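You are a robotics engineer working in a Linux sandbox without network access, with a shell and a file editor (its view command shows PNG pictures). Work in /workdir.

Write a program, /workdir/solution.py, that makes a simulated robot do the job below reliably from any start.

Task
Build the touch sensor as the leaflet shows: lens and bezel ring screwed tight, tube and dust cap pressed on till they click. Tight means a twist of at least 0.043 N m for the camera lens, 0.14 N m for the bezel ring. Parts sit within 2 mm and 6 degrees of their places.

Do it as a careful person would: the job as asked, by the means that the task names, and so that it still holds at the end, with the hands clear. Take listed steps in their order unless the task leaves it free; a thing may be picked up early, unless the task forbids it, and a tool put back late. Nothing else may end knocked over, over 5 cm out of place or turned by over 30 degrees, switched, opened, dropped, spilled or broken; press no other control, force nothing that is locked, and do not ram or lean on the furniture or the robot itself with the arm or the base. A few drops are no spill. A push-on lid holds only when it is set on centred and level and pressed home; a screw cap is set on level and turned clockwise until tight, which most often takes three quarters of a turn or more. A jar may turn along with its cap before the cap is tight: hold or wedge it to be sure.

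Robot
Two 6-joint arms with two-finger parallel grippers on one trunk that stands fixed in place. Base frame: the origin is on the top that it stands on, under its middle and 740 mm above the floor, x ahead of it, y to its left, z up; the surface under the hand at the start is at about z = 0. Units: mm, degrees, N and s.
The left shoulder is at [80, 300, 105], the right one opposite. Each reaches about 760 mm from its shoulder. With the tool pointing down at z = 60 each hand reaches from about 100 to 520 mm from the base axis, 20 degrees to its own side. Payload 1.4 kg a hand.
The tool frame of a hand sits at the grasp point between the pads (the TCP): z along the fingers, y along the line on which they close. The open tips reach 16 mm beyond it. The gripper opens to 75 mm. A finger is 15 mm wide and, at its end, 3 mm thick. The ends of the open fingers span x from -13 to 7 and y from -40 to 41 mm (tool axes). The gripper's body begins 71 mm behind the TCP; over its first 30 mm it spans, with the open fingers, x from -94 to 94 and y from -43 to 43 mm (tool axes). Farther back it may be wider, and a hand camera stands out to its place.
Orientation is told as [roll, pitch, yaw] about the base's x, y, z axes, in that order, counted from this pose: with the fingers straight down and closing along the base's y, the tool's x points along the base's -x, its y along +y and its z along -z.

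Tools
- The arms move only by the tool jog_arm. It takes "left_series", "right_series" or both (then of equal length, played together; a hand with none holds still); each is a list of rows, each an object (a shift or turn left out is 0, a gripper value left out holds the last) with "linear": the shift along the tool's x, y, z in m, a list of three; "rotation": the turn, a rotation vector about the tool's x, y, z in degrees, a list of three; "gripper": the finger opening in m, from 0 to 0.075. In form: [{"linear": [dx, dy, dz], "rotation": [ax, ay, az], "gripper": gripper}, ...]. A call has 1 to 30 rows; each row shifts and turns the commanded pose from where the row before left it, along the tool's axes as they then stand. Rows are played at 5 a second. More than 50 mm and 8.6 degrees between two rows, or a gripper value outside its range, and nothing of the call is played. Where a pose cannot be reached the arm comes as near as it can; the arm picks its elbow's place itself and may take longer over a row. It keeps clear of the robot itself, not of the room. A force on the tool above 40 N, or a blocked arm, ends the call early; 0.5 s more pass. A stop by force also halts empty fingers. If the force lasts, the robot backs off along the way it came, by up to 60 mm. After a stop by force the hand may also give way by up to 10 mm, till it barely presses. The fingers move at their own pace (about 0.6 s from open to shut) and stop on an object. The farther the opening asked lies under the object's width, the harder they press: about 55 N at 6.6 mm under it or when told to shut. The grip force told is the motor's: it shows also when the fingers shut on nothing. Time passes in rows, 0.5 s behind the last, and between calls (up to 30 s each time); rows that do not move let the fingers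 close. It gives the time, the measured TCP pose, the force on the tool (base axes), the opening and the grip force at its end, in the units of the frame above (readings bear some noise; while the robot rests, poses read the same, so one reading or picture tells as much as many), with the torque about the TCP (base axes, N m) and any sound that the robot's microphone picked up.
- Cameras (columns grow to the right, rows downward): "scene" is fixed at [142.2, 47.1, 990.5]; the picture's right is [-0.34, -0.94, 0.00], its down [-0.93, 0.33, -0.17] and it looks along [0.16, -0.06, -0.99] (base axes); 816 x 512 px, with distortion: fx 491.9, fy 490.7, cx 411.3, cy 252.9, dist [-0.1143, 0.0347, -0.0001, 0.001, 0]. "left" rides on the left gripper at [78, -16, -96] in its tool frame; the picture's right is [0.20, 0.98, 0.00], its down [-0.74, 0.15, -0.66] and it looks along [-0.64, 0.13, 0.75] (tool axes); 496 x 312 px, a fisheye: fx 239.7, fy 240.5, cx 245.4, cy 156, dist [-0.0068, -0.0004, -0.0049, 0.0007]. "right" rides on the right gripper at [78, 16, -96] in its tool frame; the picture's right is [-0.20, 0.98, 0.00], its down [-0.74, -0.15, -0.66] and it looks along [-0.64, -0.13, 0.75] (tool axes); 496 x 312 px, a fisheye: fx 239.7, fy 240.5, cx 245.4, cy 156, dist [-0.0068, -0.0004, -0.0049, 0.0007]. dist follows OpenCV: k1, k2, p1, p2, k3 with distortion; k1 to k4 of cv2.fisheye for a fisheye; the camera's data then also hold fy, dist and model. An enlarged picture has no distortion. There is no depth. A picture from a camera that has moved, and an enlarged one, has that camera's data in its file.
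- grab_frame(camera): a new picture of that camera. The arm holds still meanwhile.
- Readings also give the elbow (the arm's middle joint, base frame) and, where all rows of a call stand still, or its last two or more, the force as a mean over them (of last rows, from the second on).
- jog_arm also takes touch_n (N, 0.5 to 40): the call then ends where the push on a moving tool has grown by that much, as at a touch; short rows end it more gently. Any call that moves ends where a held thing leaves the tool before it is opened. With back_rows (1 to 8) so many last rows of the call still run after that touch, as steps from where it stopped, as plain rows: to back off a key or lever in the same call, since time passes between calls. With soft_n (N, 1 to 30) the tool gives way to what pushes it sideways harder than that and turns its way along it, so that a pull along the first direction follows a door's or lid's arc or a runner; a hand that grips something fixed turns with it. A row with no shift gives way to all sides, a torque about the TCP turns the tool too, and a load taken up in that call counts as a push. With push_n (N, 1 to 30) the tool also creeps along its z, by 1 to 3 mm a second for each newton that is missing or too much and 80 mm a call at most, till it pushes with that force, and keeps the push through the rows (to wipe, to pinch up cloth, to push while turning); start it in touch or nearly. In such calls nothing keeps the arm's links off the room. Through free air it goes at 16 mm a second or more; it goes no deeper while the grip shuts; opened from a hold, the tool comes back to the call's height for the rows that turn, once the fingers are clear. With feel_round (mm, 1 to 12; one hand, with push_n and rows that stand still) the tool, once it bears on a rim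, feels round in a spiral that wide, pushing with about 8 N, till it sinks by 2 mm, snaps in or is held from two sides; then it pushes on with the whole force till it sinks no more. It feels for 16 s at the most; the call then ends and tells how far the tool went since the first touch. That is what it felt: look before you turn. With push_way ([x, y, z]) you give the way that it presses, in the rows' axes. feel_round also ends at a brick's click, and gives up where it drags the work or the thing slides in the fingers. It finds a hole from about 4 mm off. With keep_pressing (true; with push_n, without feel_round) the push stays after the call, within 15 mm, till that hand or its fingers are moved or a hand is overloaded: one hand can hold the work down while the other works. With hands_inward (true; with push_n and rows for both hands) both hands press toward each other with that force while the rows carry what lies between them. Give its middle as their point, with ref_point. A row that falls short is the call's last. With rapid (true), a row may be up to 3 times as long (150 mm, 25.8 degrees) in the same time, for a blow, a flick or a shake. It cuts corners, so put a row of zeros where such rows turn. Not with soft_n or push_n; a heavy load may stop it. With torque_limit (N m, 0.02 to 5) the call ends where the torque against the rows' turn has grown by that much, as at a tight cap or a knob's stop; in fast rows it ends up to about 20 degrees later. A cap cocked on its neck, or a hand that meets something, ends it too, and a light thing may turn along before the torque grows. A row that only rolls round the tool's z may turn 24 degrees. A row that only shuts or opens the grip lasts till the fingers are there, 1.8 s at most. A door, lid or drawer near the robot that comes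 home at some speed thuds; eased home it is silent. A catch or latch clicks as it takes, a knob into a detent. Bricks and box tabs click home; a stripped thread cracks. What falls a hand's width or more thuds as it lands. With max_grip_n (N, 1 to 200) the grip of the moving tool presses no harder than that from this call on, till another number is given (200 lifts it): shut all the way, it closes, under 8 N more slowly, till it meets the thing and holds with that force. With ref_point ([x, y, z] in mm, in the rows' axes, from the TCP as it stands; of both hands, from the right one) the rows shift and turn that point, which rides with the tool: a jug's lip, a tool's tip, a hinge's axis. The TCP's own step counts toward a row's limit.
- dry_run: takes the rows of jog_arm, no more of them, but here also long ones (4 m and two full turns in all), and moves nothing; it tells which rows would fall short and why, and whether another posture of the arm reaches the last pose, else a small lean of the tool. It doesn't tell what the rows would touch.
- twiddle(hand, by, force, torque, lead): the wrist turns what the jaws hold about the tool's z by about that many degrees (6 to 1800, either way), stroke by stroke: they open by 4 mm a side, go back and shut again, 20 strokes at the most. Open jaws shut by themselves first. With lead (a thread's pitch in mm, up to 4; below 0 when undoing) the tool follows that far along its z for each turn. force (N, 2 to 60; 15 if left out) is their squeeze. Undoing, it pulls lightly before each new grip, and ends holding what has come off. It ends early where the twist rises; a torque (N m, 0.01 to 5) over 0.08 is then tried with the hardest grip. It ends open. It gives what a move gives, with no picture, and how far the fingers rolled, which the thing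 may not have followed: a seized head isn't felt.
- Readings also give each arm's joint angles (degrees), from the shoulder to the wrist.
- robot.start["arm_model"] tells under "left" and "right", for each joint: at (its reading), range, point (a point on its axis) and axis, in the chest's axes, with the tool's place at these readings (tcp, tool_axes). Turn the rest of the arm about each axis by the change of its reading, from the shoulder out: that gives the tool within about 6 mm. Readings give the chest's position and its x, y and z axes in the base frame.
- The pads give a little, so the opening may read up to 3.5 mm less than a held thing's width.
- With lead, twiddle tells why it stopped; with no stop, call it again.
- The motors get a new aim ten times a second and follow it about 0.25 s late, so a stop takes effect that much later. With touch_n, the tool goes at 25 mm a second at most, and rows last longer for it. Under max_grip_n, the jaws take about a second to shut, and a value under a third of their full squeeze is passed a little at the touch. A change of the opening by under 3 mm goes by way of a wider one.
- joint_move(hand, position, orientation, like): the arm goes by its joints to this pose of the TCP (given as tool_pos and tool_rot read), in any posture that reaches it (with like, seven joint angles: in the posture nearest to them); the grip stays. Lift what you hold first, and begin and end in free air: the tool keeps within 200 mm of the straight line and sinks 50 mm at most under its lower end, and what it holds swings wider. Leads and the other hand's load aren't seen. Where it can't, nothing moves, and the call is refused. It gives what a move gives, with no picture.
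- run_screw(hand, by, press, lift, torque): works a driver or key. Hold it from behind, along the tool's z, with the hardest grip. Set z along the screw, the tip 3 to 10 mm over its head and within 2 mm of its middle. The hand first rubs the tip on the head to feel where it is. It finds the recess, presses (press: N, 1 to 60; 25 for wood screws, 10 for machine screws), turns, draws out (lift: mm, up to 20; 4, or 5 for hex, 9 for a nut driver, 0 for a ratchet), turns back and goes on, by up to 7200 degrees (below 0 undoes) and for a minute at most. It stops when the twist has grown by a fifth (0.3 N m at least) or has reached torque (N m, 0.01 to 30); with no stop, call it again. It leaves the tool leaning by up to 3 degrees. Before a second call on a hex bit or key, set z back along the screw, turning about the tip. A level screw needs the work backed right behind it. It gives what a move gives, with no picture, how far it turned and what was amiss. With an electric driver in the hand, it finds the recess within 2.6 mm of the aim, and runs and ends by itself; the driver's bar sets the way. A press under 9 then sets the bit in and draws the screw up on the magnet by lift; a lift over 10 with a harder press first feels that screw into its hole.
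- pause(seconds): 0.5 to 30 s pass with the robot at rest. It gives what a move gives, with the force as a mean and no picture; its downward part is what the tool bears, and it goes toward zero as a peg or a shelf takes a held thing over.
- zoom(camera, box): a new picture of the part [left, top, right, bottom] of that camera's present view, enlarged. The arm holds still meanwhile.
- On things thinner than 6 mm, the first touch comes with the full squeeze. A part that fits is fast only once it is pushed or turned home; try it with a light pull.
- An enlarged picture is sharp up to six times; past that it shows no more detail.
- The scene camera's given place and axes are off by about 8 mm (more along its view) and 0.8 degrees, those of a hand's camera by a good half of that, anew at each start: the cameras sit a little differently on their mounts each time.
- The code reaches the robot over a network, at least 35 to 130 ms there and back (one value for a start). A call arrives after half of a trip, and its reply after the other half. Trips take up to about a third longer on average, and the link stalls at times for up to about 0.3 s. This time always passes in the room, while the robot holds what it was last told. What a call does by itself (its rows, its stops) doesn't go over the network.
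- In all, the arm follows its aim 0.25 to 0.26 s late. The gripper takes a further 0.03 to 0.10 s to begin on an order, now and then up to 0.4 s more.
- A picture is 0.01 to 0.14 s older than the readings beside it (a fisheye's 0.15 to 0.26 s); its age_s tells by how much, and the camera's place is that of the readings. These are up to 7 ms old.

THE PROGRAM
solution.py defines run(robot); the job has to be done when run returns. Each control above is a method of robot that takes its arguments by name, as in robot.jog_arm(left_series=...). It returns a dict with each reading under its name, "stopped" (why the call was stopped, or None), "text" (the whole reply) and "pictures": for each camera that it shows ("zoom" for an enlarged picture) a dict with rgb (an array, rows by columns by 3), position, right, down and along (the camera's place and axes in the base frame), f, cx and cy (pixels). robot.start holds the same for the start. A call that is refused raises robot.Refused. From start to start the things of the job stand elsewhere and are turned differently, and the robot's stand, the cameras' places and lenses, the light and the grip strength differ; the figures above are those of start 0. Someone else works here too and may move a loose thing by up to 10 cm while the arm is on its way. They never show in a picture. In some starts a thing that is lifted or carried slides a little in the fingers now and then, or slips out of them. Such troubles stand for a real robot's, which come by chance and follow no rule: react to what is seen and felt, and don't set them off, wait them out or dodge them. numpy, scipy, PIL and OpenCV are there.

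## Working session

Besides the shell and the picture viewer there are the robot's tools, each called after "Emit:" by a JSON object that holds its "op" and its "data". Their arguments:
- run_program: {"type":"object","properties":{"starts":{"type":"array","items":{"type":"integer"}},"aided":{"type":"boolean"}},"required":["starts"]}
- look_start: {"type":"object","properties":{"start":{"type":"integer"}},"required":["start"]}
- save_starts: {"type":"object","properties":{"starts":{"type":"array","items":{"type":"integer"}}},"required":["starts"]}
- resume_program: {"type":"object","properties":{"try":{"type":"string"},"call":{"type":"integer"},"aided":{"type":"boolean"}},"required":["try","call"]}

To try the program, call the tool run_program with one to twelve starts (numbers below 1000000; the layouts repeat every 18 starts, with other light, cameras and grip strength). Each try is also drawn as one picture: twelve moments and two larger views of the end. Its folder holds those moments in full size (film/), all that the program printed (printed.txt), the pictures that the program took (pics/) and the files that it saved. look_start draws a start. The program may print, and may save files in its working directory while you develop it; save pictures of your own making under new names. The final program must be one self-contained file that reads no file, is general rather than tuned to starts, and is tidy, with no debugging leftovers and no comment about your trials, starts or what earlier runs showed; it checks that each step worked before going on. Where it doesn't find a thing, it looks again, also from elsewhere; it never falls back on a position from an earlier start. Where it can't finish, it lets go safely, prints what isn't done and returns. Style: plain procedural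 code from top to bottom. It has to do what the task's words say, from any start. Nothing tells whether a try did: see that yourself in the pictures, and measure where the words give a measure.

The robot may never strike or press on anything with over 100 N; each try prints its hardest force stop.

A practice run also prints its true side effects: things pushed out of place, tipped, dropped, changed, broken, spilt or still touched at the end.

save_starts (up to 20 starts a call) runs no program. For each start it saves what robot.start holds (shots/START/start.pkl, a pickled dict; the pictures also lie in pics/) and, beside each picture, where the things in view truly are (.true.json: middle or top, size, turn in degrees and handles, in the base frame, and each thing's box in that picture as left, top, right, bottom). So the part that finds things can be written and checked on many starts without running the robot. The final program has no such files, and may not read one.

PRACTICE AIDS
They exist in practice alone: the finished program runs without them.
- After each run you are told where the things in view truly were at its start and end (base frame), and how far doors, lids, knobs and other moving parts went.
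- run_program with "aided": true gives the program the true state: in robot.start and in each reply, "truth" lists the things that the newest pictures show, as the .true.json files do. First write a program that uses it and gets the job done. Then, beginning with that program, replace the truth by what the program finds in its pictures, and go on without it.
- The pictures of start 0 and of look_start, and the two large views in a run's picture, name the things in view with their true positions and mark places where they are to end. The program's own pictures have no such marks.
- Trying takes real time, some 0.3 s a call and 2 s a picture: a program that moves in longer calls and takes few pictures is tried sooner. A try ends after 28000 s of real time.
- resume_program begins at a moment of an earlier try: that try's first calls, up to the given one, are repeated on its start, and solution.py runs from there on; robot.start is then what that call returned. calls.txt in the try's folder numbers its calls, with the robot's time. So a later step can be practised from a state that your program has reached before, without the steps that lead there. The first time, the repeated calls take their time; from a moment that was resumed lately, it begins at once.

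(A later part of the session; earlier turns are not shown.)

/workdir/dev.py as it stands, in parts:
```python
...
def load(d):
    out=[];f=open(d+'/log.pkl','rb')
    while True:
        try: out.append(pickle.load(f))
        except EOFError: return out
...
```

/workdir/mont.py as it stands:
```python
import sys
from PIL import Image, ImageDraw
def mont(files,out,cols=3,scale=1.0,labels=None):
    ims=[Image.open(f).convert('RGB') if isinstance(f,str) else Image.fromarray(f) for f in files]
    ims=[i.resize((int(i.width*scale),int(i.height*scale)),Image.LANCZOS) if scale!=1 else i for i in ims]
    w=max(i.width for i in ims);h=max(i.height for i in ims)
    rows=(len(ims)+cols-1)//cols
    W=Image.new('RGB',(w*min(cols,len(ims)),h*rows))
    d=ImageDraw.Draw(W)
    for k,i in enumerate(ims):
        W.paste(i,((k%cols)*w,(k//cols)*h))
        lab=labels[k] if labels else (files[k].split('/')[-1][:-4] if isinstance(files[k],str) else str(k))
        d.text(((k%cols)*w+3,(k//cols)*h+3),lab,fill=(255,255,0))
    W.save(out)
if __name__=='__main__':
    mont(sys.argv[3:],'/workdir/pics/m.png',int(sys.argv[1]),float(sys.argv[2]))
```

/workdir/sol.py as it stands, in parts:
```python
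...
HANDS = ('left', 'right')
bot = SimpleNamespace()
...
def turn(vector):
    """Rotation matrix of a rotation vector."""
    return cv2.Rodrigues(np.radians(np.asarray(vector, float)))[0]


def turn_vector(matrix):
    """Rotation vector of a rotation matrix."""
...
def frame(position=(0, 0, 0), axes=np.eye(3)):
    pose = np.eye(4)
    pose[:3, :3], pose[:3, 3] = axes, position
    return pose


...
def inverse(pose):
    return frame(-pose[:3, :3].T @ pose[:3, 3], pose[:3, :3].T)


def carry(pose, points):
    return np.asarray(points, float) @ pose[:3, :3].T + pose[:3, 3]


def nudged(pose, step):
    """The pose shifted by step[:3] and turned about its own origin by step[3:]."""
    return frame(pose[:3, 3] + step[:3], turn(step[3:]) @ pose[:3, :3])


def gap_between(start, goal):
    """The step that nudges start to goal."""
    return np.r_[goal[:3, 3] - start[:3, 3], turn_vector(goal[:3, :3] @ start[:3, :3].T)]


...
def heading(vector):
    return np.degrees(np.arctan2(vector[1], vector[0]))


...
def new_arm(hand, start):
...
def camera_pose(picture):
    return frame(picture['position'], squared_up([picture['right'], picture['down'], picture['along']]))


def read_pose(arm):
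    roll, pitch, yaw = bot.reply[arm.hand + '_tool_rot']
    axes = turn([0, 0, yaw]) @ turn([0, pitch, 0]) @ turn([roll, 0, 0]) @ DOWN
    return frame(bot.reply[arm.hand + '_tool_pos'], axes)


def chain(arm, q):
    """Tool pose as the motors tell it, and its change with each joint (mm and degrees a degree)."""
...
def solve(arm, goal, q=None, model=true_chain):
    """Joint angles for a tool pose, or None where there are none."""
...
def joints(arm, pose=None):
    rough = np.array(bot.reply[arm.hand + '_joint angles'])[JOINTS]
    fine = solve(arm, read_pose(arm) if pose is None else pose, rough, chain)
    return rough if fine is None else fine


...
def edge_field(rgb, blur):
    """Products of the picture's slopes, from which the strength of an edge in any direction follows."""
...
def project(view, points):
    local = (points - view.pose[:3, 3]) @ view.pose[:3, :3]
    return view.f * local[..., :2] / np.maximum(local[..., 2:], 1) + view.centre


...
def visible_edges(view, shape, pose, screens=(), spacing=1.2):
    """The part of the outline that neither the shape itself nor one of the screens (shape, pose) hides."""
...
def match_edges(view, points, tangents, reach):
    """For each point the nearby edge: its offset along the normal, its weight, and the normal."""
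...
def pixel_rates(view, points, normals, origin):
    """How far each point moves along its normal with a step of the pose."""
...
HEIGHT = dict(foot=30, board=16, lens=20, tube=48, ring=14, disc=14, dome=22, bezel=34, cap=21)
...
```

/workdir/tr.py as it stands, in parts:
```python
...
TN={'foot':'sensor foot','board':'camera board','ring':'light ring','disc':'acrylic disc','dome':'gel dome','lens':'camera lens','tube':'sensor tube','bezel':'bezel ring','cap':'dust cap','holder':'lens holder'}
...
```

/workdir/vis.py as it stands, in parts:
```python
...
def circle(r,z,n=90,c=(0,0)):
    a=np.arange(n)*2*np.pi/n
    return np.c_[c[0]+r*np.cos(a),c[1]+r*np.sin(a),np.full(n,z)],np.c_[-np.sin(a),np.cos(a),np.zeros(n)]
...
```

```bash
cd /workdir; cat > lg.py <<'EOF'
"""log helpers"""
import pickle,sys,io
import numpy as np,cv2
import sol
from sol import *
np.set_printoptions(precision=2,suppress=True,linewidth=200)
def loadall(fn):
    out=[]
    with open(fn,'rb') as f:
        while True:
            try: out.append(pickle.load(f))
            except Exception: return out
def setup(start=0):
    st=pickle.load(open(f'/workdir/shots/{start%18}/start.pkl','rb'))
    bot.reply=st;bot.arms=[new_arm(h,st) for h in HANDS];bot.done=[];bot.places={};bot.sounds=''
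    return {a.hand:a for a in bot.arms}
def fat(d):
    v=SimpleNamespace(**d);v.rgb=cv2.imdecode(v.png,1);v.sharp=edge_field(v.rgb,1.0);v.soft=edge_field(v.rgb,3.0);return v
def draw(view,items,scale=1,gamma=.6):
    im=cv2.resize((255*(view.rgb/255.)**gamma).astype(np.uint8),None,fx=scale,fy=scale,interpolation=cv2.INTER_CUBIC)
    for k,(shape,pose,screens) in enumerate(items):
        P,T=visible_edges(view,shape,pose,screens)
        for u in (project(view,carry(pose,P))+.5)*scale-.5:
            cv2.circle(im,tuple(int(round(x*16)) for x in np.clip(u,-1e4,1e4)),int(10+3*scale),((255,0,255),(255,255,0),(0,255,0))[k%3],-1,cv2.LINE_AA,4)
    return im
EOF
cat > vw.py <<'EOF'
"""vw.py RUN COLS SCALE DRAW idx..  -> pics/m.png"""
from lg import *
from mont import mont
V={d['n']:d for d in loadall(f'runs/{sys.argv[1]}/views.pkl')}
ims=[];lab=[]
for i in map(int,sys.argv[5:]):
    d=V[i];v=fat(d['view'])
    ims.append(draw(v,[(d['shape'],d['pose'],v.screens)] if int(sys.argv[4]) else [],float(sys.argv[3])));lab.append(f"#{i} {d['tag']}"[:30])
mont(ims,'pics/m.png',int(sys.argv[2]),1,lab)
EOF
cat > jl.py <<'EOF'
"""jl.py RUN t0 t1: joints log"""
from lg import *
A=setup()
L=loadall(f'runs/{sys.argv[1]}/log.pkl');last={}
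for c,k,r,aims in L:
    if c!='jog_arm': continue
    h='left' if 'left_series' in k else 'right';arm=A[h];bot.reply=r
    if not float(sys.argv[2])-30<=r['t']<=float(sys.argv[3]): continue
    T=chain(arm,aims[h])[0]
    for row in k[h+'_series']: T=T@frame(np.array(row.get('linear',(0,0,0)))*1000,turn(row.get('rotation',(0,0,0))))
    aim=solve(arm,T,aims[h],chain);q=joints(arm)
    if float(sys.argv[2])<=r['t']: print(f"{r['t']:.1f}",len(k[h+'_series']),'lead',aim-q,'moved',q-last.get(h,q),read_pose(arm)[:3,3])
    last[h]=q
EOF
python3 jl.py 015_start6 612 629; python3 jl.py 015_start6 60 78
```

```text
612.0 1 lead [-0.25 -0.28 -2.37  1.54  0.   -0.14] moved [-0.21 -0.08  0.03  0.16 -0.   -0.11] [218.9  39.8  98.4]
612.8 1 lead [ 0.21  0.76 -2.38  0.09 -0.31  0.49] moved [ 0.17  0.07 -0.11 -0.27 -0.    0.07] [218.5  41.7  98.2]
613.6 1 lead [-0.   -0.19 -0.79  0.49 -0.01  0.01] moved [ 0.01 -0.07  0.72 -0.45  0.    0.01] [218.   40.8  95.6]
616.0 1 lead [-0.28 -1.31 -1.78  1.28 -0.08  0.66] moved [-0.12 -0.1   0.08  0.01  0.1   0.08] [218.8  40.   95.9]
616.8 1 lead [ 0.14 -1.35 -1.79  1.31 -0.54  0.5 ] moved [ 0.18  0.01 -0.05  0.03 -0.09  0.18] [217.4  40.7  96. ]
617.6 1 lead [-0.27 -1.37 -1.84  1.29  0.1  -0.28] moved [-0.18  0.03 -0.08  0.15  0.1   0.02] [218.6  39.8  96.2]
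618.4 1 lead [ 0.14 -1.33 -1.89  1.44 -0.52 -0.25] moved [ 0.21  0.01 -0.12  0.01 -0.11 -0.09] [217.3  40.9  96.6]
619.2 1 lead [-0.29 -0.92 -2.25  1.65  0.1   0.14] moved [-0.19 -0.14  0.21 -0.08  0.11  0.11] [218.4  39.8  96.6]
620.0 1 lead [ 0.04  0.01 -2.33  1.65 -0.42 -0.39] moved [ 0.17  0.01  0.09  0.   -0.2  -0.13] [216.8  40.1  96.2]
620.8 1 lead [-0.26 -0.44 -2.35  1.69  0.53  0.25] moved [-0.21  0.02 -0.06  0.03  0.1   0.09] [218.3  39.5  96.3]
621.6 1 lead [ 0.14 -0.51 -2.26  1.49 -0.03 -0.23] moved [ 0.25  0.08 -0.21  0.33  0.   -0.05] [216.6  39.7  96.8]
622.4 1 lead [-0.33  0.24 -2.71  1.75  0.2   0.08] moved [-0.17 -0.07  0.17 -0.1   0.    0.03] [217.5  39.   96.5]
623.2 1 lead [-0.19  0.21 -2.64  1.71  0.02 -0.11] moved [ 0.09  0.02 -0.07  0.05 -0.   -0.01] [217.   39.3  96.7]
624.0 1 lead [-0.33  0.34 -2.43  1.36  0.11 -0.04] moved [-0.2   0.07 -0.35  0.48  0.    0.  ] [217.9  38.2  97.9]
624.8 1 lead [ 0.15  0.99 -2.83  1.62 -0.13 -0.05] moved [ 0.27 -0.01  0.04 -0.03 -0.   -0.03] [216.3  38.9  97.8]
625.6 1 lead [-0.32  1.   -2.32  1.4   0.16  0.14] moved [-0.18  0.08 -0.58  0.3  -0.    0.02] [217.8  39.4  99.7]
626.4 1 lead [-0.16  1.33 -2.46  1.45 -0.03 -0.02] moved [ 0.13 -0.04 -0.14  0.18  0.    0.03] [216.9  39.6 100.6]
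627.2 1 lead [-0.06 -0.16 -0.84  0.31 -0.01  0.05] moved [ 0.07 -0.1   0.77 -0.27  0.01 -0.03] [215.7  38.   98.1]
62.1 4 lead [-0.25  1.14  0.38 -0.26 -0.71  0.53] moved [-0.29  0.09  0.86 -1.89 -0.43  1.41] [225.3  20.9  64.4]
64.1 1 lead [-0.24  1.28 -0.99  0.79  0.44  0.64] moved [-0.22  0.12  0.    0.05  0.14 -0.02] [226.6  22.   63.8]
65.0 1 lead [ 0.23  1.04 -0.97  0.59 -0.45  0.57] moved [ 0.11  0.37 -0.15  0.34 -0.18  0.11] [225.1  22.2  62.6]
65.8 1 lead [-0.24  1.21 -1.4   0.81  0.51 -0.06] moved [-0.13 -0.02  0.14 -0.04  0.12 -0.03] [225.8  23.2  62.2]
66.6 1 lead [ 0.23  1.14 -1.1   0.52 -0.25  0.21] moved [ 0.2   0.14 -0.35  0.24 -0.1   0.  ] [224.9  21.9  62.9]
67.4 1 lead [-0.21  1.27 -1.21  0.08  0.54  0.19] moved [-0.22  0.09 -0.05 -0.16  0.07 -0.02] [226.6  21.9  62.5]
68.2 1 lead [ 0.24  1.24 -1.25  0.69 -0.14  0.36] moved [ 0.2   0.03  0.05  0.04 -0.07  0.  ] [225.2  21.6  62.2]
69.0 1 lead [-0.24  1.05 -1.    0.46  0.47  0.29] moved [-0.18  0.3  -0.36  0.23  0.14  0.02] [226.7  21.8  62.1]
69.8 1 lead [ 0.19 -0.35 -0.76  0.31 -0.47  0.25] moved [ 0.22  0.06 -0.09  0.27 -0.15  0.02] [224.9  21.6  62.3]
70.6 1 lead [-0.27 -0.07 -0.91 -0.5   0.45  0.03] moved [-0.18  0.   -0.03 -0.12  0.17  0.02] [226.5  21.8  62.3]
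71.4 1 lead [ 0.13 -0.26 -0.12 -0.16 -0.41  0.14] moved [ 0.08 -0.13  0.12 -0.04 -0.22 -0.12] [225.5  21.6  62.5]
72.2 1 lead [-0.28  0.71 -0.53 -0.41  0.42  0.55] moved [-0.08  0.17 -0.13  0.01  0.22  0.12] [226.6  21.7  62.1]
73.0 1 lead [ 0.17 -0.95  0.1   0.07 -0.41  0.09] moved [ 0.07 -0.07 -0.03  0.05 -0.22 -0.03] [225.7  21.2  62.6]
73.8 1 lead [-0.24  0.27  0.24 -0.28  0.42  0.07] moved [-0.11  0.02  0.07 -0.05  0.22 -0.01] [226.7  22.   62.2]
74.6 1 lead [ 0.19 -0.38 -0.19 -0.14 -0.42  0.28] moved [ 0.24 -0.05 -0.04  0.04 -0.22  0.04] [225.   20.9  62.6]
75.5 1 lead [ 0.06 -0.15 -0.22  0.09 -0.1   0.07] moved [-0.02 -0.05  0.06 -0.04  0.1  -0.02] [225.3  21.2  62.6]
77.6 1 lead [-0.09 -0.11 -0.92  0.44  0.57 -0.45] moved [-0.22  0.09 -0.1   0.4   0.09 -0.12] [226.1  23.1  62.8]
```

```bash
cd /workdir; sed -e 's/  */ /g' runs/015_start12/out.txt | grep -E "^[0-9]+ (mount|gauge|sunk|pressed|PRINT|grasp|closed|set|put|MOVED|NOTE)" | awk '$1<380' | cut -c1-150 | sed -e 's/ F 12.*//' | awk 'NR<60'; grep errors runs/015_start*/out.txt | cut -c1-170; grep mount runs/015_start4/out.txt
```

```text
8 mount [ 1.7 -1.2 0.4 1.6 -1.3 0.3 1.6 -1.4 0.4] 
16 mount [ 3. -1.8 -3.9 3.1 -1.8 -4. 3.1 -1.7 -4.3] 
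94 grasp board right cost 9.26 twist 49.92 lean 0 True | 419,-112 z0 y166 t0
110 settled 2 [-0.5 0.2 -1.4 0.3 -0.4 0.1] | 419,-112 z0 y166 t0
111 closed board 14.50 | 420,-112 z0 y166 t0
113 set aside board [200. 16.] 3.78 | 419,-113 z15 y166 t0
120 put down board 3.68 | 195,19 z0 y-153 t1
135 grasp board left cost 4.10 twist 88.92 lean 12 True | 195,19 z0 y-153 t0
153 settled 5 [ 0.1 -0.5 0.5 -0.3 -0.3 -0. ] | 195,19 z0 y-153 t0
154 closed board 15.00 | 194,20 z0 y-154 t0
166 gauge [-0. -1.1 37.8] [ 0.9 -0.3 -0.4 0.1 0.2 0.4] 0.56 #21 | rel -2.8,-0.1 z35 y41 t1
171 settled 4 [-0.7 -0.4 0.7 -0.6 -0.2 0.2] | rel -3.5,-0.9 z30 y42 t1
171 gauge [ 0.3 -0.9 32.5] [ 0.2 -0.1 0.3 0.3 0.1 -0. ] 0.58 #23 | rel -3.5,-0.9 z30 y42 t1
174 settled 1 [ 0.1 -0. -1. 0. -0.2 0.3] | rel -3.5,-0.9 z32 y42 t0
179 sunk [-0.2 -0.8 31.7] 6 | rel -3.5,-0.9 z30 y42 t2
182 pressed 2 [-0.6 -0.7 32. ] [0.1, -0.6, 6.3] None | rel -3.5,-0.9 z30 y42 t1
185 pressed 4 [-0.2 -0.7 31.9] [0.9, -0.5, 6.9] None | rel -3.5,-0.9 z30 y42 t1
189 gauge [-1.4 -4.2 37.6] [ 0. 0.1 -0.3 -0.3 0.1 -0.2] 0.54 #25 | rel -4.1,-3.0 z35 y42 t1
195 settled 5 [-0.3 0.3 0.2 -0. -0.1 0.2] | rel -4.2,-1.6 z31 y42 t0
195 gauge [-0.5 -1.6 32.5] [ 0.1 0. 0.7 0.1 -0.2 0.2] 0.60 #27 | rel -4.2,-1.6 z31 y42 t0
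200 sunk [-0.5 -1.5 31. ] 4 | rel -3.5,-0.9 z30 y42 t1
202 pressed 2 [-0.7 -1.5 31.2] [0.5, -0.3, 5.4] None | rel -4.2,-1.6 z30 y42 t1
205 pressed 4 [-1. -1.2 31.3] [-0.9, 0.0, 7.2] None | rel -4.2,-1.6 z30 y42 t1
209 gauge [ 0.1 -3.1 37.7] [ 0.3 0. -0.1 -0. -0.2 0.1] 0.54 #29 | rel -2.7,-3.0 z36 y42 t1
222 settled 13 [-0.8 -1. 1.1 -0.3 -0.2 -0.1] | rel -0.7,-0.7 z31 y42 t1
222 gauge [ 2.4 -0.9 32.5] [-0.4 -0.2 0.1 0.1 0.3 -0.1] 0.59 #31 | rel -0.7,-0.7 z30 y42 t1
226 settled 2 [-0.5 -0.2 0.7 0. 0. -0.2] | rel -1.3,-1.5 z31 y42 t1
226 gauge [ 1.8 -1.7 32.8] [-0.7 -0.3 -0.1 0. -0. -0.1] 0.59 #33 | rel -1.3,-1.5 z31 y42 t1
229 settled 2 [-0.7 0.2 -0.2 0.1 0.2 -0.2] | rel -2.0,-2.2 z32 y42 t1
229 gauge [ 0.8 -2.1 33.6] [ 0. 0.2 0.1 -0. -0. -0.1] 0.60 #35 | rel -2.0,-2.2 z32 y42 t1
235 settled 5 [-0.2 0.3 0.3 0.1 0. -0.1] | rel -2.8,-1.6 z32 y42 t1
238 sunk [ 1. -1.2 31.3] 3 | rel -2.1,-0.8 z30 y42 t1
241 pressed 2 [ 1.1 -1.3 31.5] [0.2, -1.4, 6.2] None | rel -2.1,-0.8 z30 y42 t1
244 pressed 4 [ 1.1 -1.3 31.4] [-0.4, 0.0, 8.9] None | rel -2.1,-0.8 z30 y42 t1
248 gauge [-0.1 -1.4 35. ] [-0.5 -0.3 0.1 0.2 -0.1 -0. ] 0.59 #37 | rel -3.5,-0.9 z33 y42 t0
260 settled 13 [ 0.5 2.5 -2.1 1. 0.1 0.1] | rel -7.7,-2.5 z34 y42 t1
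260 gauge [-4.4 -2.1 35.6] [ 0.8 -0. -0.1 -0.1 0.1 0.1] 0.60 #39 | rel -7.7,-2.5 z34 y42 t1
267 settled 6 [ 0.4 -0.1 -0.1 0.2 0.1 0.2] | rel -5.6,-0.3 z32 y41 t1
267 gauge [-2.3 -0.8 33.6] [ 0.3 0.3 0.1 -0. 0. 0.1] 0.59 #41 | rel -5.6,-0.3 z32 y41 t1
274 settled 6 [-0.2 0.6 -0.1 0.2 0.2 -0. ] | rel -5.6,-1.7 z32 y42 t1
278 sunk [-1.7 -1.4 31.1] 4 | rel -4.9,-1.0 z30 y42 t1
281 pressed 2 [-1.8 -1.4 31.2] [0.0, -0.4, 8.3] None | rel -4.9,-1.0 z30 y42 t1
284 pressed 4 [-1.9 -1.3 31.1] [-0.2, 0.5, 8.2] None | rel -4.9,-1.0 z30 y42 t1
287 gauge [-2.5 -2.9 37.1] [ 0.4 0.3 0. 0.1 -0.1 -0. ] 0.60 #43 | rel -6.2,-2.5 z35 y42 t1
295 settled 8 [ 0.8 -0.1 0.1 0. 0.1 0.3] | rel -3.6,0.5 z32 y42 t1
295 gauge [-0.3 0.6 32.9] [-0.4 0. 0.6 0.6 -0.3 0.5] 0.50 #45 | rel -3.6,0.5 z32 y42 t1
307 settled 12 [-0.3 0.2 0.1 0.3 0.1 -0.1] | rel -4.2,-0.2 z32 y42 t1
310 sunk [-0.5 -0.6 31.1] 3 | rel -4.2,-0.2 z30 y42 t1
313 pressed 2 [-0.7 -0.5 31.2] [-0.4, -1.2, 8.0] None | rel -4.2,-0.2 z30 y42 t1
315 pressed 4 [-0.6 -0.5 31. ] [-0.6, -0.4, 9.0] None | rel -4.2,-0.2 z30 y42 t1
319 gauge [ 0.6 -0.4 32.7] [ 0.5 -0.3 -0.8 -0.8 0.4 -0.5] 0.58 #47 | rel -2.8,-0.1 z30 y42 t1
332 settled 13 [-0.5 2.3 0.2 0.6 0.3 -0.1] | rel -4.0,-4.5 z31 y42 t1
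332 gauge [-1.3 -4.5 33.2] [-0.2 -0.1 0.2 -0. -0.1 -0. ] 0.60 #49 | rel -4.0,-4.5 z31 y42 t1
345 settled 13 [-0.5 1.5 0.9 0.5 0.2 0. ] | rel -4.0,-4.5 z31 y42 t1
345 gauge [-0.8 -3.9 32.6] [-0.4 -0.1 0. 0.3 -0. -0. ] 0.53 #51 | rel -4.0,-4.5 z31 y42 t1
354 settled 9 [ 0.2 0.1 0.9 0.1 0.1 -0. ] | rel -4.1,-3.0 z31 y42 t1
354 gauge [-1.2 -1.9 32.6] [ 0.5 -0.1 -0.1 -0. 0. 0.1] 0.56 #53 | rel -4.1,-3.0 z31 y42 t1
362 settled 9 [-0.2 0.3 0.4 0.3 0.1 -0.1] | rel -4.1,-3.0 z31 y42 t1
366 sunk [-0.7 -3.2 31.3] 3 | rel -4.1,-3.0 z30 y42 t1
runs/015_start12/out.txt:1525 errors left [ 0.1  0.4  0.3 -2.6  2.2 -0.3  3.8  0.1 -3.   0.9 -0.3  0.   0.4  0.  -8.6  5.1  1.1]  | 277,297 z0 y180 t0 F 124,81 y42
runs/015_start12/out.txt:1525 errors right [-0.1  0.4  0.   0.9 -0.8  0.2  0.2 -0.5 -1.1 -0.  -0.1  0.1  0.2 -0.1 12.8 -2.3  0.5]  | 277,297 z0 y180 t0 F 124,81 y42
runs/015_start4/out.txt:1565 errors left [  0.6  -0.3   0.6  -3.4   2.7   0.7  -1.6  -0.9  -0.5  -1.   -0.   -0.    0.6   0.1 -19.6  -4.6   0.3]  | rel 0.0,0.0 z56 y-96 t
runs/015_start4/out.txt:1565 errors right [-0.4  1.2 -0.2  0.2 -0.2  0.6  1.7  0.6 -0.5 -0.3  0.3  0.   0.7  0.1 -0.9 -7.9  0.2]  | rel 0.0,0.0 z56 y-96 t0 F 128,118 y-52
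runs/015_start6/out.txt:1696 errors left [-0.  -0.1  1.1 -0.2  0.2 -2.   0.8  0.2 -1.  -0.5 -0.5  0.3  0.7  0.4  8.4  8.9  0.5]  | rel 0.0,0.0 z53 y140 t0 F 198,13 y-59
runs/015_start6/out.txt:1696 errors right [-0.3  0.1  0.7  2.5  0.3  0.2 -0.1  0.2 -0.7  0.4  0.3  0.   0.2  0.2 16.2 12.4  0.2]  | rel 0.0,0.0 z53 y140 t0 F 198,13 y-59
8 mount [ 2.3 -4.6 -3.1  2.3 -4.6 -3.5  2.1 -4.4 -2.5]  
17 mount [ 3.5  1.1 -0.9  3.5  1.1 -0.8  3.4  1.  -0.7]  
762 NOTE jog_arm ['stopped in row 4 (left hand): the torque grew by the amount asked; the commanded pose is now the measured one']  | rel 0.2,-1.0 z57 y-153 t0 F 137,87 y-10
762 turned 92.62 [-0.11, -0.02, -0.05] stopped in row 4 (left hand): the torque grew by the amount asked; the commanded pose is now the measured one None  | rel 0.2,-1.0 z57 y-153 t0 F 137,87 y-10
839 NOTE jog_arm ['stopped in row 3 (left hand): the torque grew by the amount asked; the commanded pose is now the measured one']  | rel 0.0,0.0 z56 y-8 t0 F 132,96 y-23
839 turned 95.14 [-0.3, -0.15, -0.06] stopped in row 3 (left hand): the torque grew by the amount asked; the commanded pose is now the measured one None  | rel 0.0,0.0 z56 y-8 t0 F 132,96 y-23
```

```bash
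cd /workdir; python3 vw.py 015_start6 2 1.3 1 16 17 58 59
```

```text
(no output)
```

View /workdir/pics/m.png

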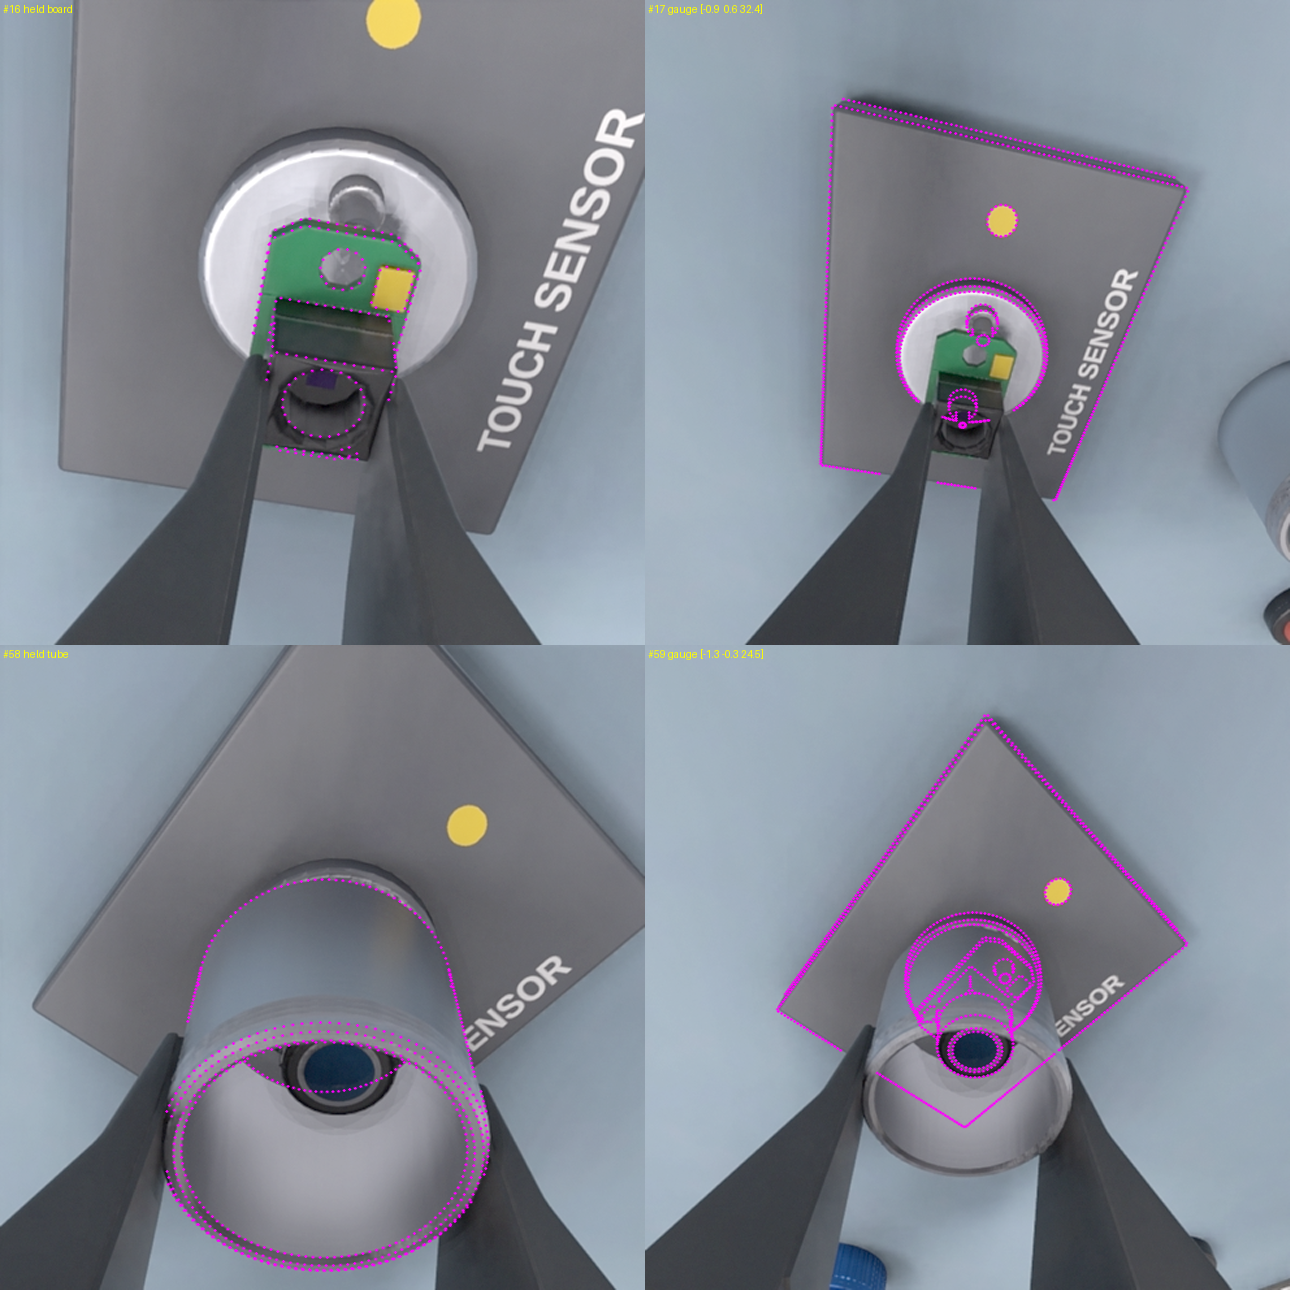

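```bash
cd /workdir; cat > f1.py <<'EOF'
from lg import *
def lensfit(items,free):
    # items: (view,shape,pose,screens); params: f scale, aspect, k(r^2), cx, cy
    par=np.zeros(5);poses=[it[2] for it in items]
    for it_ in range(7):
        N=np.zeros((5+6*len(items),)*2);b=np.zeros(len(N));ss=0;ww=0
        for i,(v,sh,_,sc) in enumerate(items):
            P,T=visible_edges(v,sh,poses[i],sc);P=carry(poses[i],P);T=T@poses[i][:3,:3].T
            loc=(P-v.pose[:3,3])@v.pose[:3,:3];xy=loc[:,:2]/loc[:,2:];r2=(xy**2).sum(1,keepdims=True)
            D=np.stack([xy,xy*(0,1),xy*r2,0*xy+(1,0),0*xy+(0,1)],-1)*v.f
            d=D@par
            # move the points so that they project with the lens error
            P2=P+(np.c_[d/v.f,np.zeros(len(d))]*loc[:,2:])@v.pose[:3,:3].T
            off,w,n=match_edges(v,P2,T,3 if it_<3 else 2)
            J=np.zeros((len(P),len(N)));J[:,:5]=(D*n[:,:,None]).sum(1);J[:,5+6*i:11+6*i]=pixel_rates(v,P2,n,poses[i][:3,3])
            w=w/(1+(off/.6)**2)**2;N+=J.T@(J*w[:,None]);b+=J.T@(w*off);ss+=(w*off**2).sum();ww+=w.sum()
        N[range(5),range(5)]+=np.where(free,1,1e14);N+=1e-3*np.eye(len(N))
        s=np.linalg.solve(N,b);par+=s[:5];poses=[nudged(p,s[5+6*i:11+6*i]) for i,p in enumerate(poses)]
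    return par,poses,np.sqrt(ss/ww),ww
if __name__=='__main__':
    for run,idx in (('015_start6',[13,26,32,37,39,41,42,43,49,55,62,68]),('015_start6',[90,107,113,124,126,128,129,130]),('015_start12',[19,21,23,25,27,29,31,33])):
        V={d['n']:d for d in loadall(f'runs/{run}/views.pkl')}
        items=[]
        for i in idx:
            d=V[i];v=fat(d['view']);sc=list(v.screens)
            if d['tag'].startswith('gauge'): sc.append((V[i-1]['shape'],V[i-1]['pose']))
            items.append((v,d['shape'],d['pose'],sc))
        for free in ([0,0,0,0,0],[1,0,0,0,0],[1,1,0,0,0],[1,1,1,0,0],[1,1,0,1,1],[1,1,1,1,1]):
            par,poses,rms,ww=lensfit(items,free)
            print(run,free,par*100,f'{rms:.3f} {ww:.0f}',np.mean([(gap_between(it[2],p)[:3])@it[0].tool[:3,:3] for it,p in zip(items,poses)],0))
EOF
python3 f1.py
```

```text
015_start6 [0, 0, 0, 0, 0] [-0. -0. -0.  0. -0.] 0.268 3117 [-0.    0.    0.01]
015_start6 [1, 0, 0, 0, 0] [-0.22 -0.   -0.    0.   -0.  ] 0.268 3118 [ 0.22 -0.05 -0.26]
015_start6 [1, 1, 0, 0, 0] [-0.77 -0.42 -0.    0.   -0.  ] 0.268 3152 [ 1.   -0.2  -0.99]
015_start6 [1, 1, 1, 0, 0] [-1.13 -0.13 -1.02  0.   -0.  ] 0.264 3181 [ 1.52 -0.31 -1.76]
015_start6 [1, 1, 0, 1, 1] [-2.41  0.17 -0.   -0.02 -2.16] 0.263 3071 [-0.24  0.1  -5.75]
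015_start6 [1, 1, 1, 1, 1] [-2.38  0.18 -0.06 -0.01 -2.11] 0.263 3075 [-0.2   0.08 -5.65]
015_start6 [0, 0, 0, 0, 0] [-0. -0.  0. -0.  0.] 0.244 1554 [ 0.1   0.02 -0.13]
015_start6 [1, 0, 0, 0, 0] [-0.36 -0.   -0.   -0.   -0.  ] 0.244 1558 [ 0.55  0.11 -0.64]
015_start6 [1, 1, 0, 0, 0] [-1.36 -0.63  0.   -0.    0.  ] 0.244 1572 [ 2.11  0.42 -1.91]
015_start6 [1, 1, 1, 0, 0] [-1.2  -0.83  0.48 -0.   -0.  ] 0.243 1570 [ 1.89  0.38 -1.5 ]
015_start6 [1, 1, 0, 1, 1] [-0.97 -0.79  0.   -0.65  0.27] 0.238 1600 [ 1.86  1.67 -0.93]
015_start6 [1, 1, 1, 1, 1] [-0.85 -0.82  0.79 -0.69 -0.23] 0.238 1580 [ 0.76  1.51 -1.24]
015_start12 [0, 0, 0, 0, 0] [-0. -0. -0. -0. -0.] 0.276 1675 [-0.05  0.04 -0.05]
015_start12 [1, 0, 0, 0, 0] [-0.43 -0.   -0.    0.   -0.  ] 0.270 1697 [ 0.31 -0.04 -0.5 ]
015_start12 [1, 1, 0, 0, 0] [-1.57 -1.51 -0.   -0.   -0.  ] 0.246 1853 [ 1.83 -0.35 -1.47]
015_start12 [1, 1, 1, 0, 0] [-2.71 -0.38 -2.33 -0.   -0.  ] 0.231 1932 [ 3.04 -0.62 -3.57]
015_start12 [1, 1, 0, 1, 1] [-6.06  0.97 -0.   -0.82 -7.29] 0.225 1923 [ -3.02   1.89 -14.63]
015_start12 [1, 1, 1, 1, 1] [-4.82  0.25 -1.03 -0.75 -4.45] 0.225 1965 [ -0.43   1.26 -10.38]
```

```bash
cd /workdir; cat > f2.py <<'EOF'
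from lg import *
from mont import mont
def resid(v,sh,pose,sc,scale=1.4,mag=25):
    im=cv2.resize((255*(v.rgb/255.)**.6).astype(np.uint8),None,fx=scale,fy=scale,interpolation=cv2.INTER_CUBIC)
    P,T=visible_edges(v,sh,pose,sc);P=carry(pose,P);T=T@pose[:3,:3].T
    off,w,n=match_edges(v,P,T,2);U=(project(v,P)+.5)*scale-.5
    for u,o,ww,nn in zip(U,off,w,n):
        if ww>.03: cv2.line(im,tuple(map(int,u*16)),tuple(map(int,(u+nn*o*mag)*16)),(255,0,0) if ww>.2 else (255,255,0),1,cv2.LINE_AA,4)
    return im
if __name__=='__main__':
    V={d['n']:d for d in loadall(f'runs/{sys.argv[1]}/views.pkl')};ims=[]
    for i in map(int,sys.argv[2:]):
        d=V[i];v=fat(d['view']);sc=list(v.screens)
        if d['tag'].startswith('gauge'): sc.append((V[i-1]['shape'],V[i-1]['pose']))
        ims.append(resid(v,d['shape'],d['pose'],sc));print(v.f,v.centre,v.rgb.shape,(inverse(v.tool)@d['pose'])[:3,3],turn_vector((inverse(v.tool)@d['pose'])[:3,:3]))
    mont(ims,'pics/m.png',2)
EOF
python3 f2.py 015_start12 22 23; cat runs/015_start12/pics/$(ls runs/015_start12/pics | grep json | sed -n 30p); python3 -c "
import pickle
for s in (0,6,12,24):
    p=pickle.load(open(f'/workdir/shots/{s}/start.pkl','rb'))['pictures']
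    for h in ('left','right'): print(s,h,{k:v for k,v in p[h].items() if k in('f','fy','cx','cy','dist')})"
```

```text
761.9 [247.4 372.6] (496, 496, 3) [ 2.35  0.39 21.41] [-178.98   -2.17   18.54]
404.4 [248.9 364.5] (496, 496, 3) [11.14 -0.2  52.71] [178.51   1.79 -17.98]
{"position": [393.5, -185.1, 185.6], "right": [-0.9092, 0.416, -0.017], "down": [0.3043, 0.6917, 0.655], "along": [0.2843, 0.5903, -0.7555], "f": 1074.2, "cx": 275.5, "cy": 598.7, "age_s": 0.243}0 left {'f': 239.7, 'cx': 245.4, 'cy': 156.0, 'fy': 240.5, 'dist': array([-0.0068, -0.0004, -0.0049,  0.0007])}
0 right {'f': 239.7, 'cx': 245.4, 'cy': 156.0, 'fy': 240.5, 'dist': array([-0.0068, -0.0004, -0.0049,  0.0007])}
6 left {'f': 239.7, 'cx': 245.4, 'cy': 156.0, 'fy': 240.5, 'dist': array([-0.0068, -0.0004, -0.0049,  0.0007])}
6 right {'f': 239.7, 'cx': 245.4, 'cy': 156.0, 'fy': 240.5, 'dist': array([-0.0068, -0.0004, -0.0049,  0.0007])}
12 left {'f': 239.7, 'cx': 245.4, 'cy': 156.0, 'fy': 240.5, 'dist': array([-0.0068, -0.0004, -0.0049,  0.0007])}
12 right {'f': 239.7, 'cx': 245.4, 'cy': 156.0, 'fy': 240.5, 'dist': array([-0.0068, -0.0004, -0.0049,  0.0007])}
24 left {'f': 239.7, 'cx': 245.4, 'cy': 156.0, 'fy': 240.5, 'dist': array([-0.0068, -0.0004, -0.0049,  0.0007])}
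24 right {'f': 239.7, 'cx': 245.4, 'cy': 156.0, 'fy': 240.5, 'dist': array([-0.0068, -0.0004, -0.0049,  0.0007])}
```

View /workdir/pics/m.png

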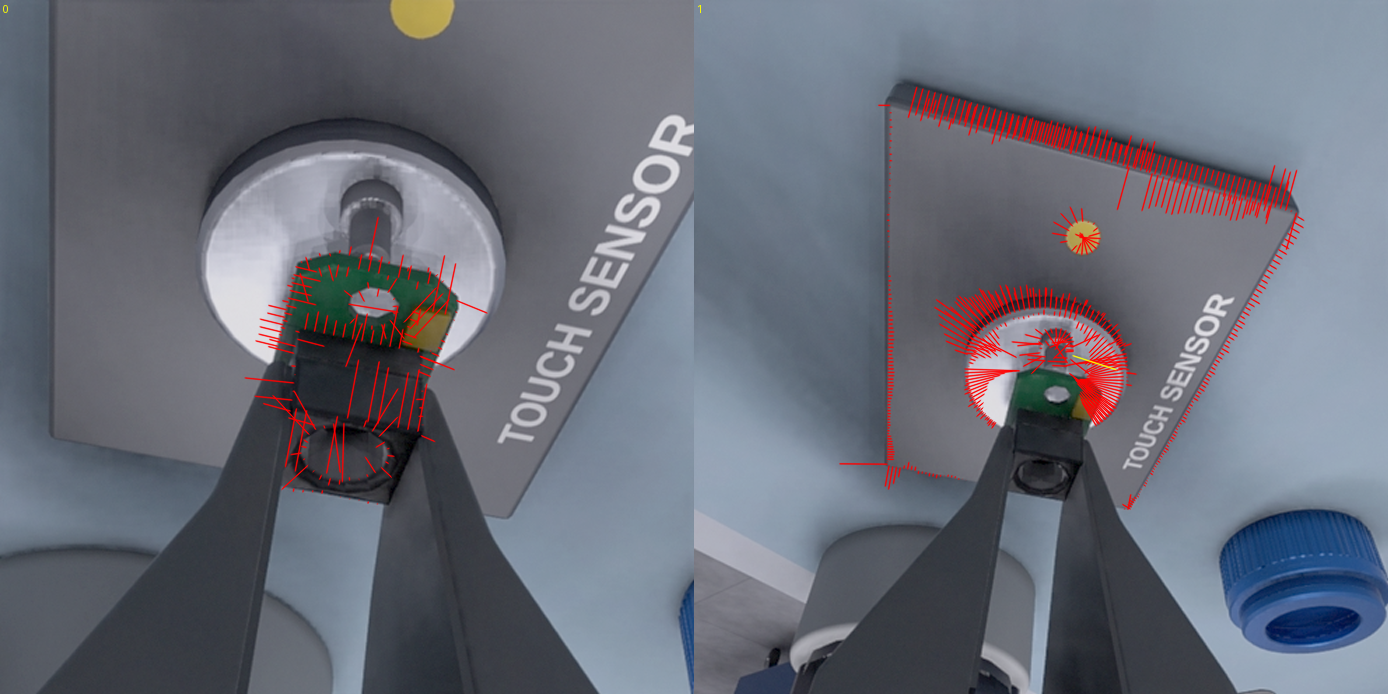

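```bash
cd /workdir; cat > f3.py <<'EOF'
from lg import *
from tr import TN
def true_rel(d):
    T=d['truth'];p=T[TN[d['part']]];f=T['sensor foot']
    return np.r_[turn([0,0,-f['yaw']])[:2,:2]@(np.array(p['centre'][:2])-f['centre'][:2]),(p['foot_top_z'][0]+p['foot_top_z'][1]-HEIGHT[d['part']])/2]
def pairs(run):
    V={d['n']:d for d in loadall(f'runs/{run}/views.pkl')}
    return [(V[i-1],d) for i,d in V.items() if d['tag'].startswith('gauge')]
def sightframe(rel_cam):
    a=heading(-rel_cam);return turn([0,0,-a])
if __name__=='__main__':
  for run in sys.argv[1:]:
    G={}
    for h,g in pairs(run):
        rel=(inverse(g['pose'])@h['pose']);cam=(inverse(g['pose'])@h['view']['pose'])[:3,3]
        R=sightframe(cam-rel[:3,3]);e=R@(rel[:3,3]-true_rel(g));e2=R@(g['args'][1]-true_rel(g))
        G.setdefault((g['part'],int(g['t']//400)),[]).append(np.r_[e,e2,(R@(cam-rel[:3,3]))[[0,2]],R@turn_vector(rel[:3,:3]@turn([0,0,-heading(rel[:3,0])]))])
    for k,v in G.items(): v=np.array(v);print(run,k,len(v),'pic',v.mean(0)[:3],'sd',v.std(0)[:3],'believed',v.mean(0)[3:6],'cam',v.mean(0)[6:8].round(),'tilt',v.mean(0)[8:10])
EOF
python3 f3.py 015_start6 015_start12 015_start4; python3 -c "
from lg import *
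d=loadall('runs/015_start6/views.pkl')[17]
print(d['truth']['camera board'],d['truth']['sensor foot'])"
```

```text
015_start6 ('board', 0) 6 pic [0.2 0.2 0. ] sd [0.3 0.2 0.4] believed [-1.3  2.1  0.2] cam [-75. 120.] tilt [-0.2 -0.2]
015_start6 ('lens', 0) 2 pic [0.1 0.6 0.2] sd [0.  0.2 0.1] believed [-0.9  2.3  0.1] cam [-79. 117.] tilt [-0.3 -0.1]
015_start6 ('tube', 1) 3 pic [-0.4  0.   0.5] sd [0.2 0.6 0.5] believed [-1.3  1.7  0.5] cam [-80. 135.] tilt [-0.2 -0.5]
015_start6 ('ring', 1) 2 pic [ 0.6  0.1 -1. ] sd [0.  0.  0.1] believed [-0.2  1.7 -0.9] cam [-77. 116.] tilt [ 0.1 -0.1]
015_start6 ('disc', 1) 2 pic [ 0.5  0.8 -0.7] sd [0.3 0.2 0. ] believed [-0.4  2.2 -0.6] cam [-78. 117.] tilt [-0.2 -0.6]
015_start6 ('dome', 1) 8 pic [ 0.3 -0.4 -0.2] sd [0.2 0.2 1. ] believed [ 0.  -0.2 -0.2] cam [-82. 117.] tilt [0.1 0.2]
015_start6 ('bezel', 1) 4 pic [ 0.6 -0.6  0.5] sd [1.1 0.2 0.3] believed [ 0.3 -0.4  0.6] cam [-85. 125.] tilt [-0.  -0.2]
015_start6 ('bezel', 2) 1 pic [ 0.2 -1.   2. ] sd [0. 0. 0.] believed [ 0.2 -0.6  2.4] cam [-85. 125.] tilt [ 0.1 -0.3]
015_start12 ('board', 0) 17 pic [-0.6  0.4  1.8] sd [0.3 0.4 0.3] believed [-3.1  0.7  1.8] cam [-99. 101.] tilt [ 0.  -0.1]
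015_start12 ('board', 1) 25 pic [-0.4  0.5  1.4] sd [0.5 0.5 0.8] believed [-2.8  0.9  1.7] cam [-78. 116.] tilt [ 0.2 -0.3]
015_start12 ('board', 2) 19 pic [-0.3  0.9  1.7] sd [0.7 0.4 0.7] believed [-2.7  1.3  2. ] cam [-77. 115.] tilt [ 0.2 -0.3]
015_start12 ('board', 3) 19 pic [-0.3  0.7  1.5] sd [0.7 0.5 0.6] believed [-2.6  1.1  1.7] cam [-77. 113.] tilt [ 0.5 -0.6]
015_start4 ('board', 0) 2 pic [ 0.2 -0.2  0.1] sd [0.  0.2 0.1] believed [ 0.  -0.3  0.3] cam [-97. 101.] tilt [ 0.1 -0.3]
015_start4 ('lens', 0) 2 pic [ 0.5 -0.5 -0. ] sd [0.2 0.2 0. ] believed [ 0.2 -2.3 -0.1] cam [-75. 119.] tilt [0.1 0.1]
015_start4 ('tube', 1) 3 pic [-0.4  0.3  0.5] sd [0.3 0.2 0.3] believed [-0.8 -1.4  0.4] cam [-78. 135.] tilt [-0.4 -1.2]
015_start4 ('ring', 1) 2 pic [-0.7  0.  -1.3] sd [0.1 0.  0.1] believed [-1.1 -1.4 -1.2] cam [-76. 118.] tilt [ 0.3 -0.2]
015_start4 ('disc', 1) 2 pic [ 0.1  0.1 -1.1] sd [0.2 0.  0. ] believed [-0.  -1.4 -1.1] cam [-73. 120.] tilt [-0.1  0.3]
015_start4 ('dome', 1) 2 pic [ 0.5  0.2 -0.5] sd [0.  0.1 0.3] believed [ 0.6 -0.8 -0.7] cam [-76. 114.] tilt [0.2 0.1]
015_start4 ('bezel', 1) 3 pic [-0.4  1.1 -0.4] sd [0.3 0.2 0.2] believed [-0.5 -0.5 -0.4] cam [-75. 122.] tilt [ 0.2 -0.1]
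{'name': 'camera board', 'centre': [227.0, 25.0, 41.0], 'size': [36.0, 20.0, 16.0], 'yaw': 104.0, 'tilt': 0, 'foot_top_z': [32.0, 49.0]} {'name': 'sensor foot', 'centre': [228.0, 28.0, 15.0], 'size': [104.0, 84.0, 30.0], 'yaw': 104.0, 'tilt': 0, 'foot_top_z': [0.0, 30.0]}
```

```bash
cd /workdir; cat > f4.py <<'EOF'
from lg import *
import glob,json
A=setup()
run=sys.argv[1]
L=loadall(f'runs/{run}/log.pkl')
Z=[(k,r) for c,k,r,_ in L if c in('zoom','grab_frame')]
fs=sorted(glob.glob(f'runs/{run}/pics/*.json'));print(len(Z),len(fs),fs[:5],list(Z[0][1]))
fs=[f for f in fs if not f.split('/')[-1].startswith('000_')]
for (k,r),f in list(zip(Z,fs))[:int(sys.argv[2]):int(sys.argv[3])]:
    if k['camera']=='scene': continue
    bot.reply=r;T=read_pose(A[k['camera']]);C=camera_pose(json.load(open(f)));M=inverse(T)@C
    print(k['camera'],r['t'],T[:3,3],round(heading(T[:3,1])-90),M[:3,3],turn_vector(M[:3,:3]))
EOF
python3 f4.py 015_start6 130 6
```

```text
383 386 ['runs/015_start6/pics/000_left.json', 'runs/015_start6/pics/000_right.json', 'runs/015_start6/pics/000_scene.json', 'runs/015_start6/pics/005_zoom.json', 'runs/015_start6/pics/008_zoom.json'] ['stopped', '2.67 times; it has an f, cx and cy of its own', 'truth']Traceback (most recent call last):
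  File "/workdir/f4.py", line 11, in <module>
    bot.reply=r;T=read_pose(A[k['camera']]);C=camera_pose(json.load(open(f)));M=inverse(T)@C
                  ~~~~~~~~~^^^^^^^^^^^^^^^^
  File "/workdir/sol.py", line 126, in read_pose
    roll, pitch, yaw = bot.reply[arm.hand + '_tool_rot']
                       ~~~~~~~~~^^^^^^^^^^^^^^^^^^^^^^^^
KeyError: 'left_tool_rot'
```

```bash
cd /workdir; python3 - <<'EOF'
import re
s=open('f4.py').read()
s=s.replace("Z=[(k,r) for c,k,r,_ in L if c in('zoom','grab_frame')]","Z=[]\nfor c,k,r,_ in L:\n    if 'left_tool_pos' in r: last=r\n    if c in('zoom','grab_frame'): Z.append((k,last))").replace(";print(len(Z),len(fs),fs[:5],list(Z[0][1]))","").replace("fs=sorted(glob.glob(f'runs/{run}/pics/*.json'))","fs=sorted(glob.glob(f'runs/{run}/pics/*.json'),key=lambda f:int(f.split('/')[-1].split('_')[0]))")
open('f4.py','w').write(s)
EOF
python3 f4.py 015_start6 150 6; python3 f4.py 015_start12 100 8
```

```text
left 5.0 [269.5 300.5 126.9] 0 [ 80.01 -16.16 -97.26] [-34.23 -27.96  74.66]
left 50.6 [266.9 200.1  26.2] -80 [ 78.7  -17.83 -97.46] [-34.37 -28.11  74.62]
left 75.5 [225.3  21.2  62.6] -74 [ 78.65 -17.16 -97.34] [-34.28 -28.07  74.61]
left 129.0 [225.2  23.8  64.2] -74 [ 78.44 -17.4  -97.49] [-34.33 -28.09  74.67]
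left 169.8 [378.4 292.9  44.6] -2 [ 80.03 -16.43 -97.34] [-34.21 -27.93  74.65]
left 192.9 [226.2  22.7  71.4] -59 [ 78.98 -17.8  -97.13] [-34.35 -28.08  74.63]
left 240.5 [229.1  29.5  63. ] 42 [ 79.35 -15.3  -97.51] [-34.2  -27.83  74.64]
left 355.2 [230.5  28.   62.8] 43 [ 79.52 -15.41 -97.41] [-34.27 -27.85  74.58]
left 390.4 [340.8  43.5  50.3] -41 [ 79.28 -17.22 -97.39] [-34.17 -28.01  74.66]
left 409.0 [226.3  23.7  70.5] -58 [ 79.35 -17.56 -97.35] [-34.24 -28.05  74.59]
left 458.8 [159.6 180.3  41.6] -32 [ 79.6  -17.26 -97.25] [-34.24 -27.98  74.68]
left 486.2 [227.   25.2  90.6] -57 [ 79.21 -17.62 -97.45] [-34.28 -28.1   74.61]
left 512.6 [329.2 130.6  28.6] -30 [ 79.69 -17.32 -97.4 ] [-34.24 -28.01  74.68]
left 541.6 [227.   24.6 100.3] -56 [ 79.45 -17.18 -96.98] [-34.3  -28.12  74.65]
right 593.0 [425.1 -15.5  30.6] 85 [ 78.16  16.19 -95.41] [-29.54 -36.07  96.84]
right 627.2 [215.7  38.   98.1] 66 [ 77.82  16.2  -95.42] [-29.37 -36.03  96.91]
right 679.7 [218.8  39.1  96.2] 66 [ 77.78  16.42 -95.2 ] [-29.43 -36.14  96.82]
right 731.2 [214.8  34.7 111.7] 66 [ 78.01  16.07 -95.29] [-29.47 -36.14  96.83]
right 750.9 [216.1  36.2 133.6] 64 [ 77.76  16.12 -95.53] [-29.42 -36.05  96.84]
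right 784.4 [219.3  41.4  94. ] 64 [ 78.02  16.52 -95.28] [-29.44 -36.04  96.78]
right 831.9 [217.   37.2 112.9] 64 [ 77.48  16.73 -95.54] [-29.36 -36.12  96.85]
right 912.6 [210.8  43.5  85.7] -194 [ 78.42  16.12 -95.72] [-29.64 -36.25  96.82]
right 1025.5 [199.3  33.4  85.1] -194 [ 78.09  15.63 -95.26] [-29.65 -36.07  96.77]
left 4.9 [271.1 299.6 126.9] 0 [ 79.56 -16.95 -97.35] [-34.42 -27.86  74.69]
right 94.0 [ 186.  -475.5  126.6] 15 [ 78.13  16.28 -95.56] [-29.63 -36.15  96.8 ]
left 147.6 [198.3  24.3  26.6] 27 [ 79.73 -16.18 -97.38] [-34.51 -27.93  74.66]
left 188.6 [128.6  83.2  57.8] -138 [ 77.61 -17.06 -96.35] [-34.24 -27.92  74.46]
left 225.6 [128.4  86.6  53.6] -138 [ 76.81 -16.63 -96.79] [-34.26 -28.01  74.62]
left 267.2 [125.6  84.9  54.6] -138 [ 76.85 -16.7  -96.77] [-34.29 -27.96  74.64]
left 331.9 [128.7  82.8  53.9] -138 [ 77.23 -16.4  -96.92] [-34.32 -27.99  74.62]
left 405.1 [271.7 291.   36.1] -2 [ 79.56 -16.74 -96.98] [-34.45 -27.86  74.7 ]
left 446.8 [124.   83.7  52.8] -139 [ 76.81 -16.21 -96.75] [-34.41 -27.96  74.68]
left 496.6 [123.9  81.8  54. ] -138 [ 77.15 -16.46 -97.15] [-34.29 -28.    74.69]
left 559.2 [126.1  82.4  52.1] -138 [ 77.04 -16.64 -96.79] [-34.27 -28.    74.67]
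```

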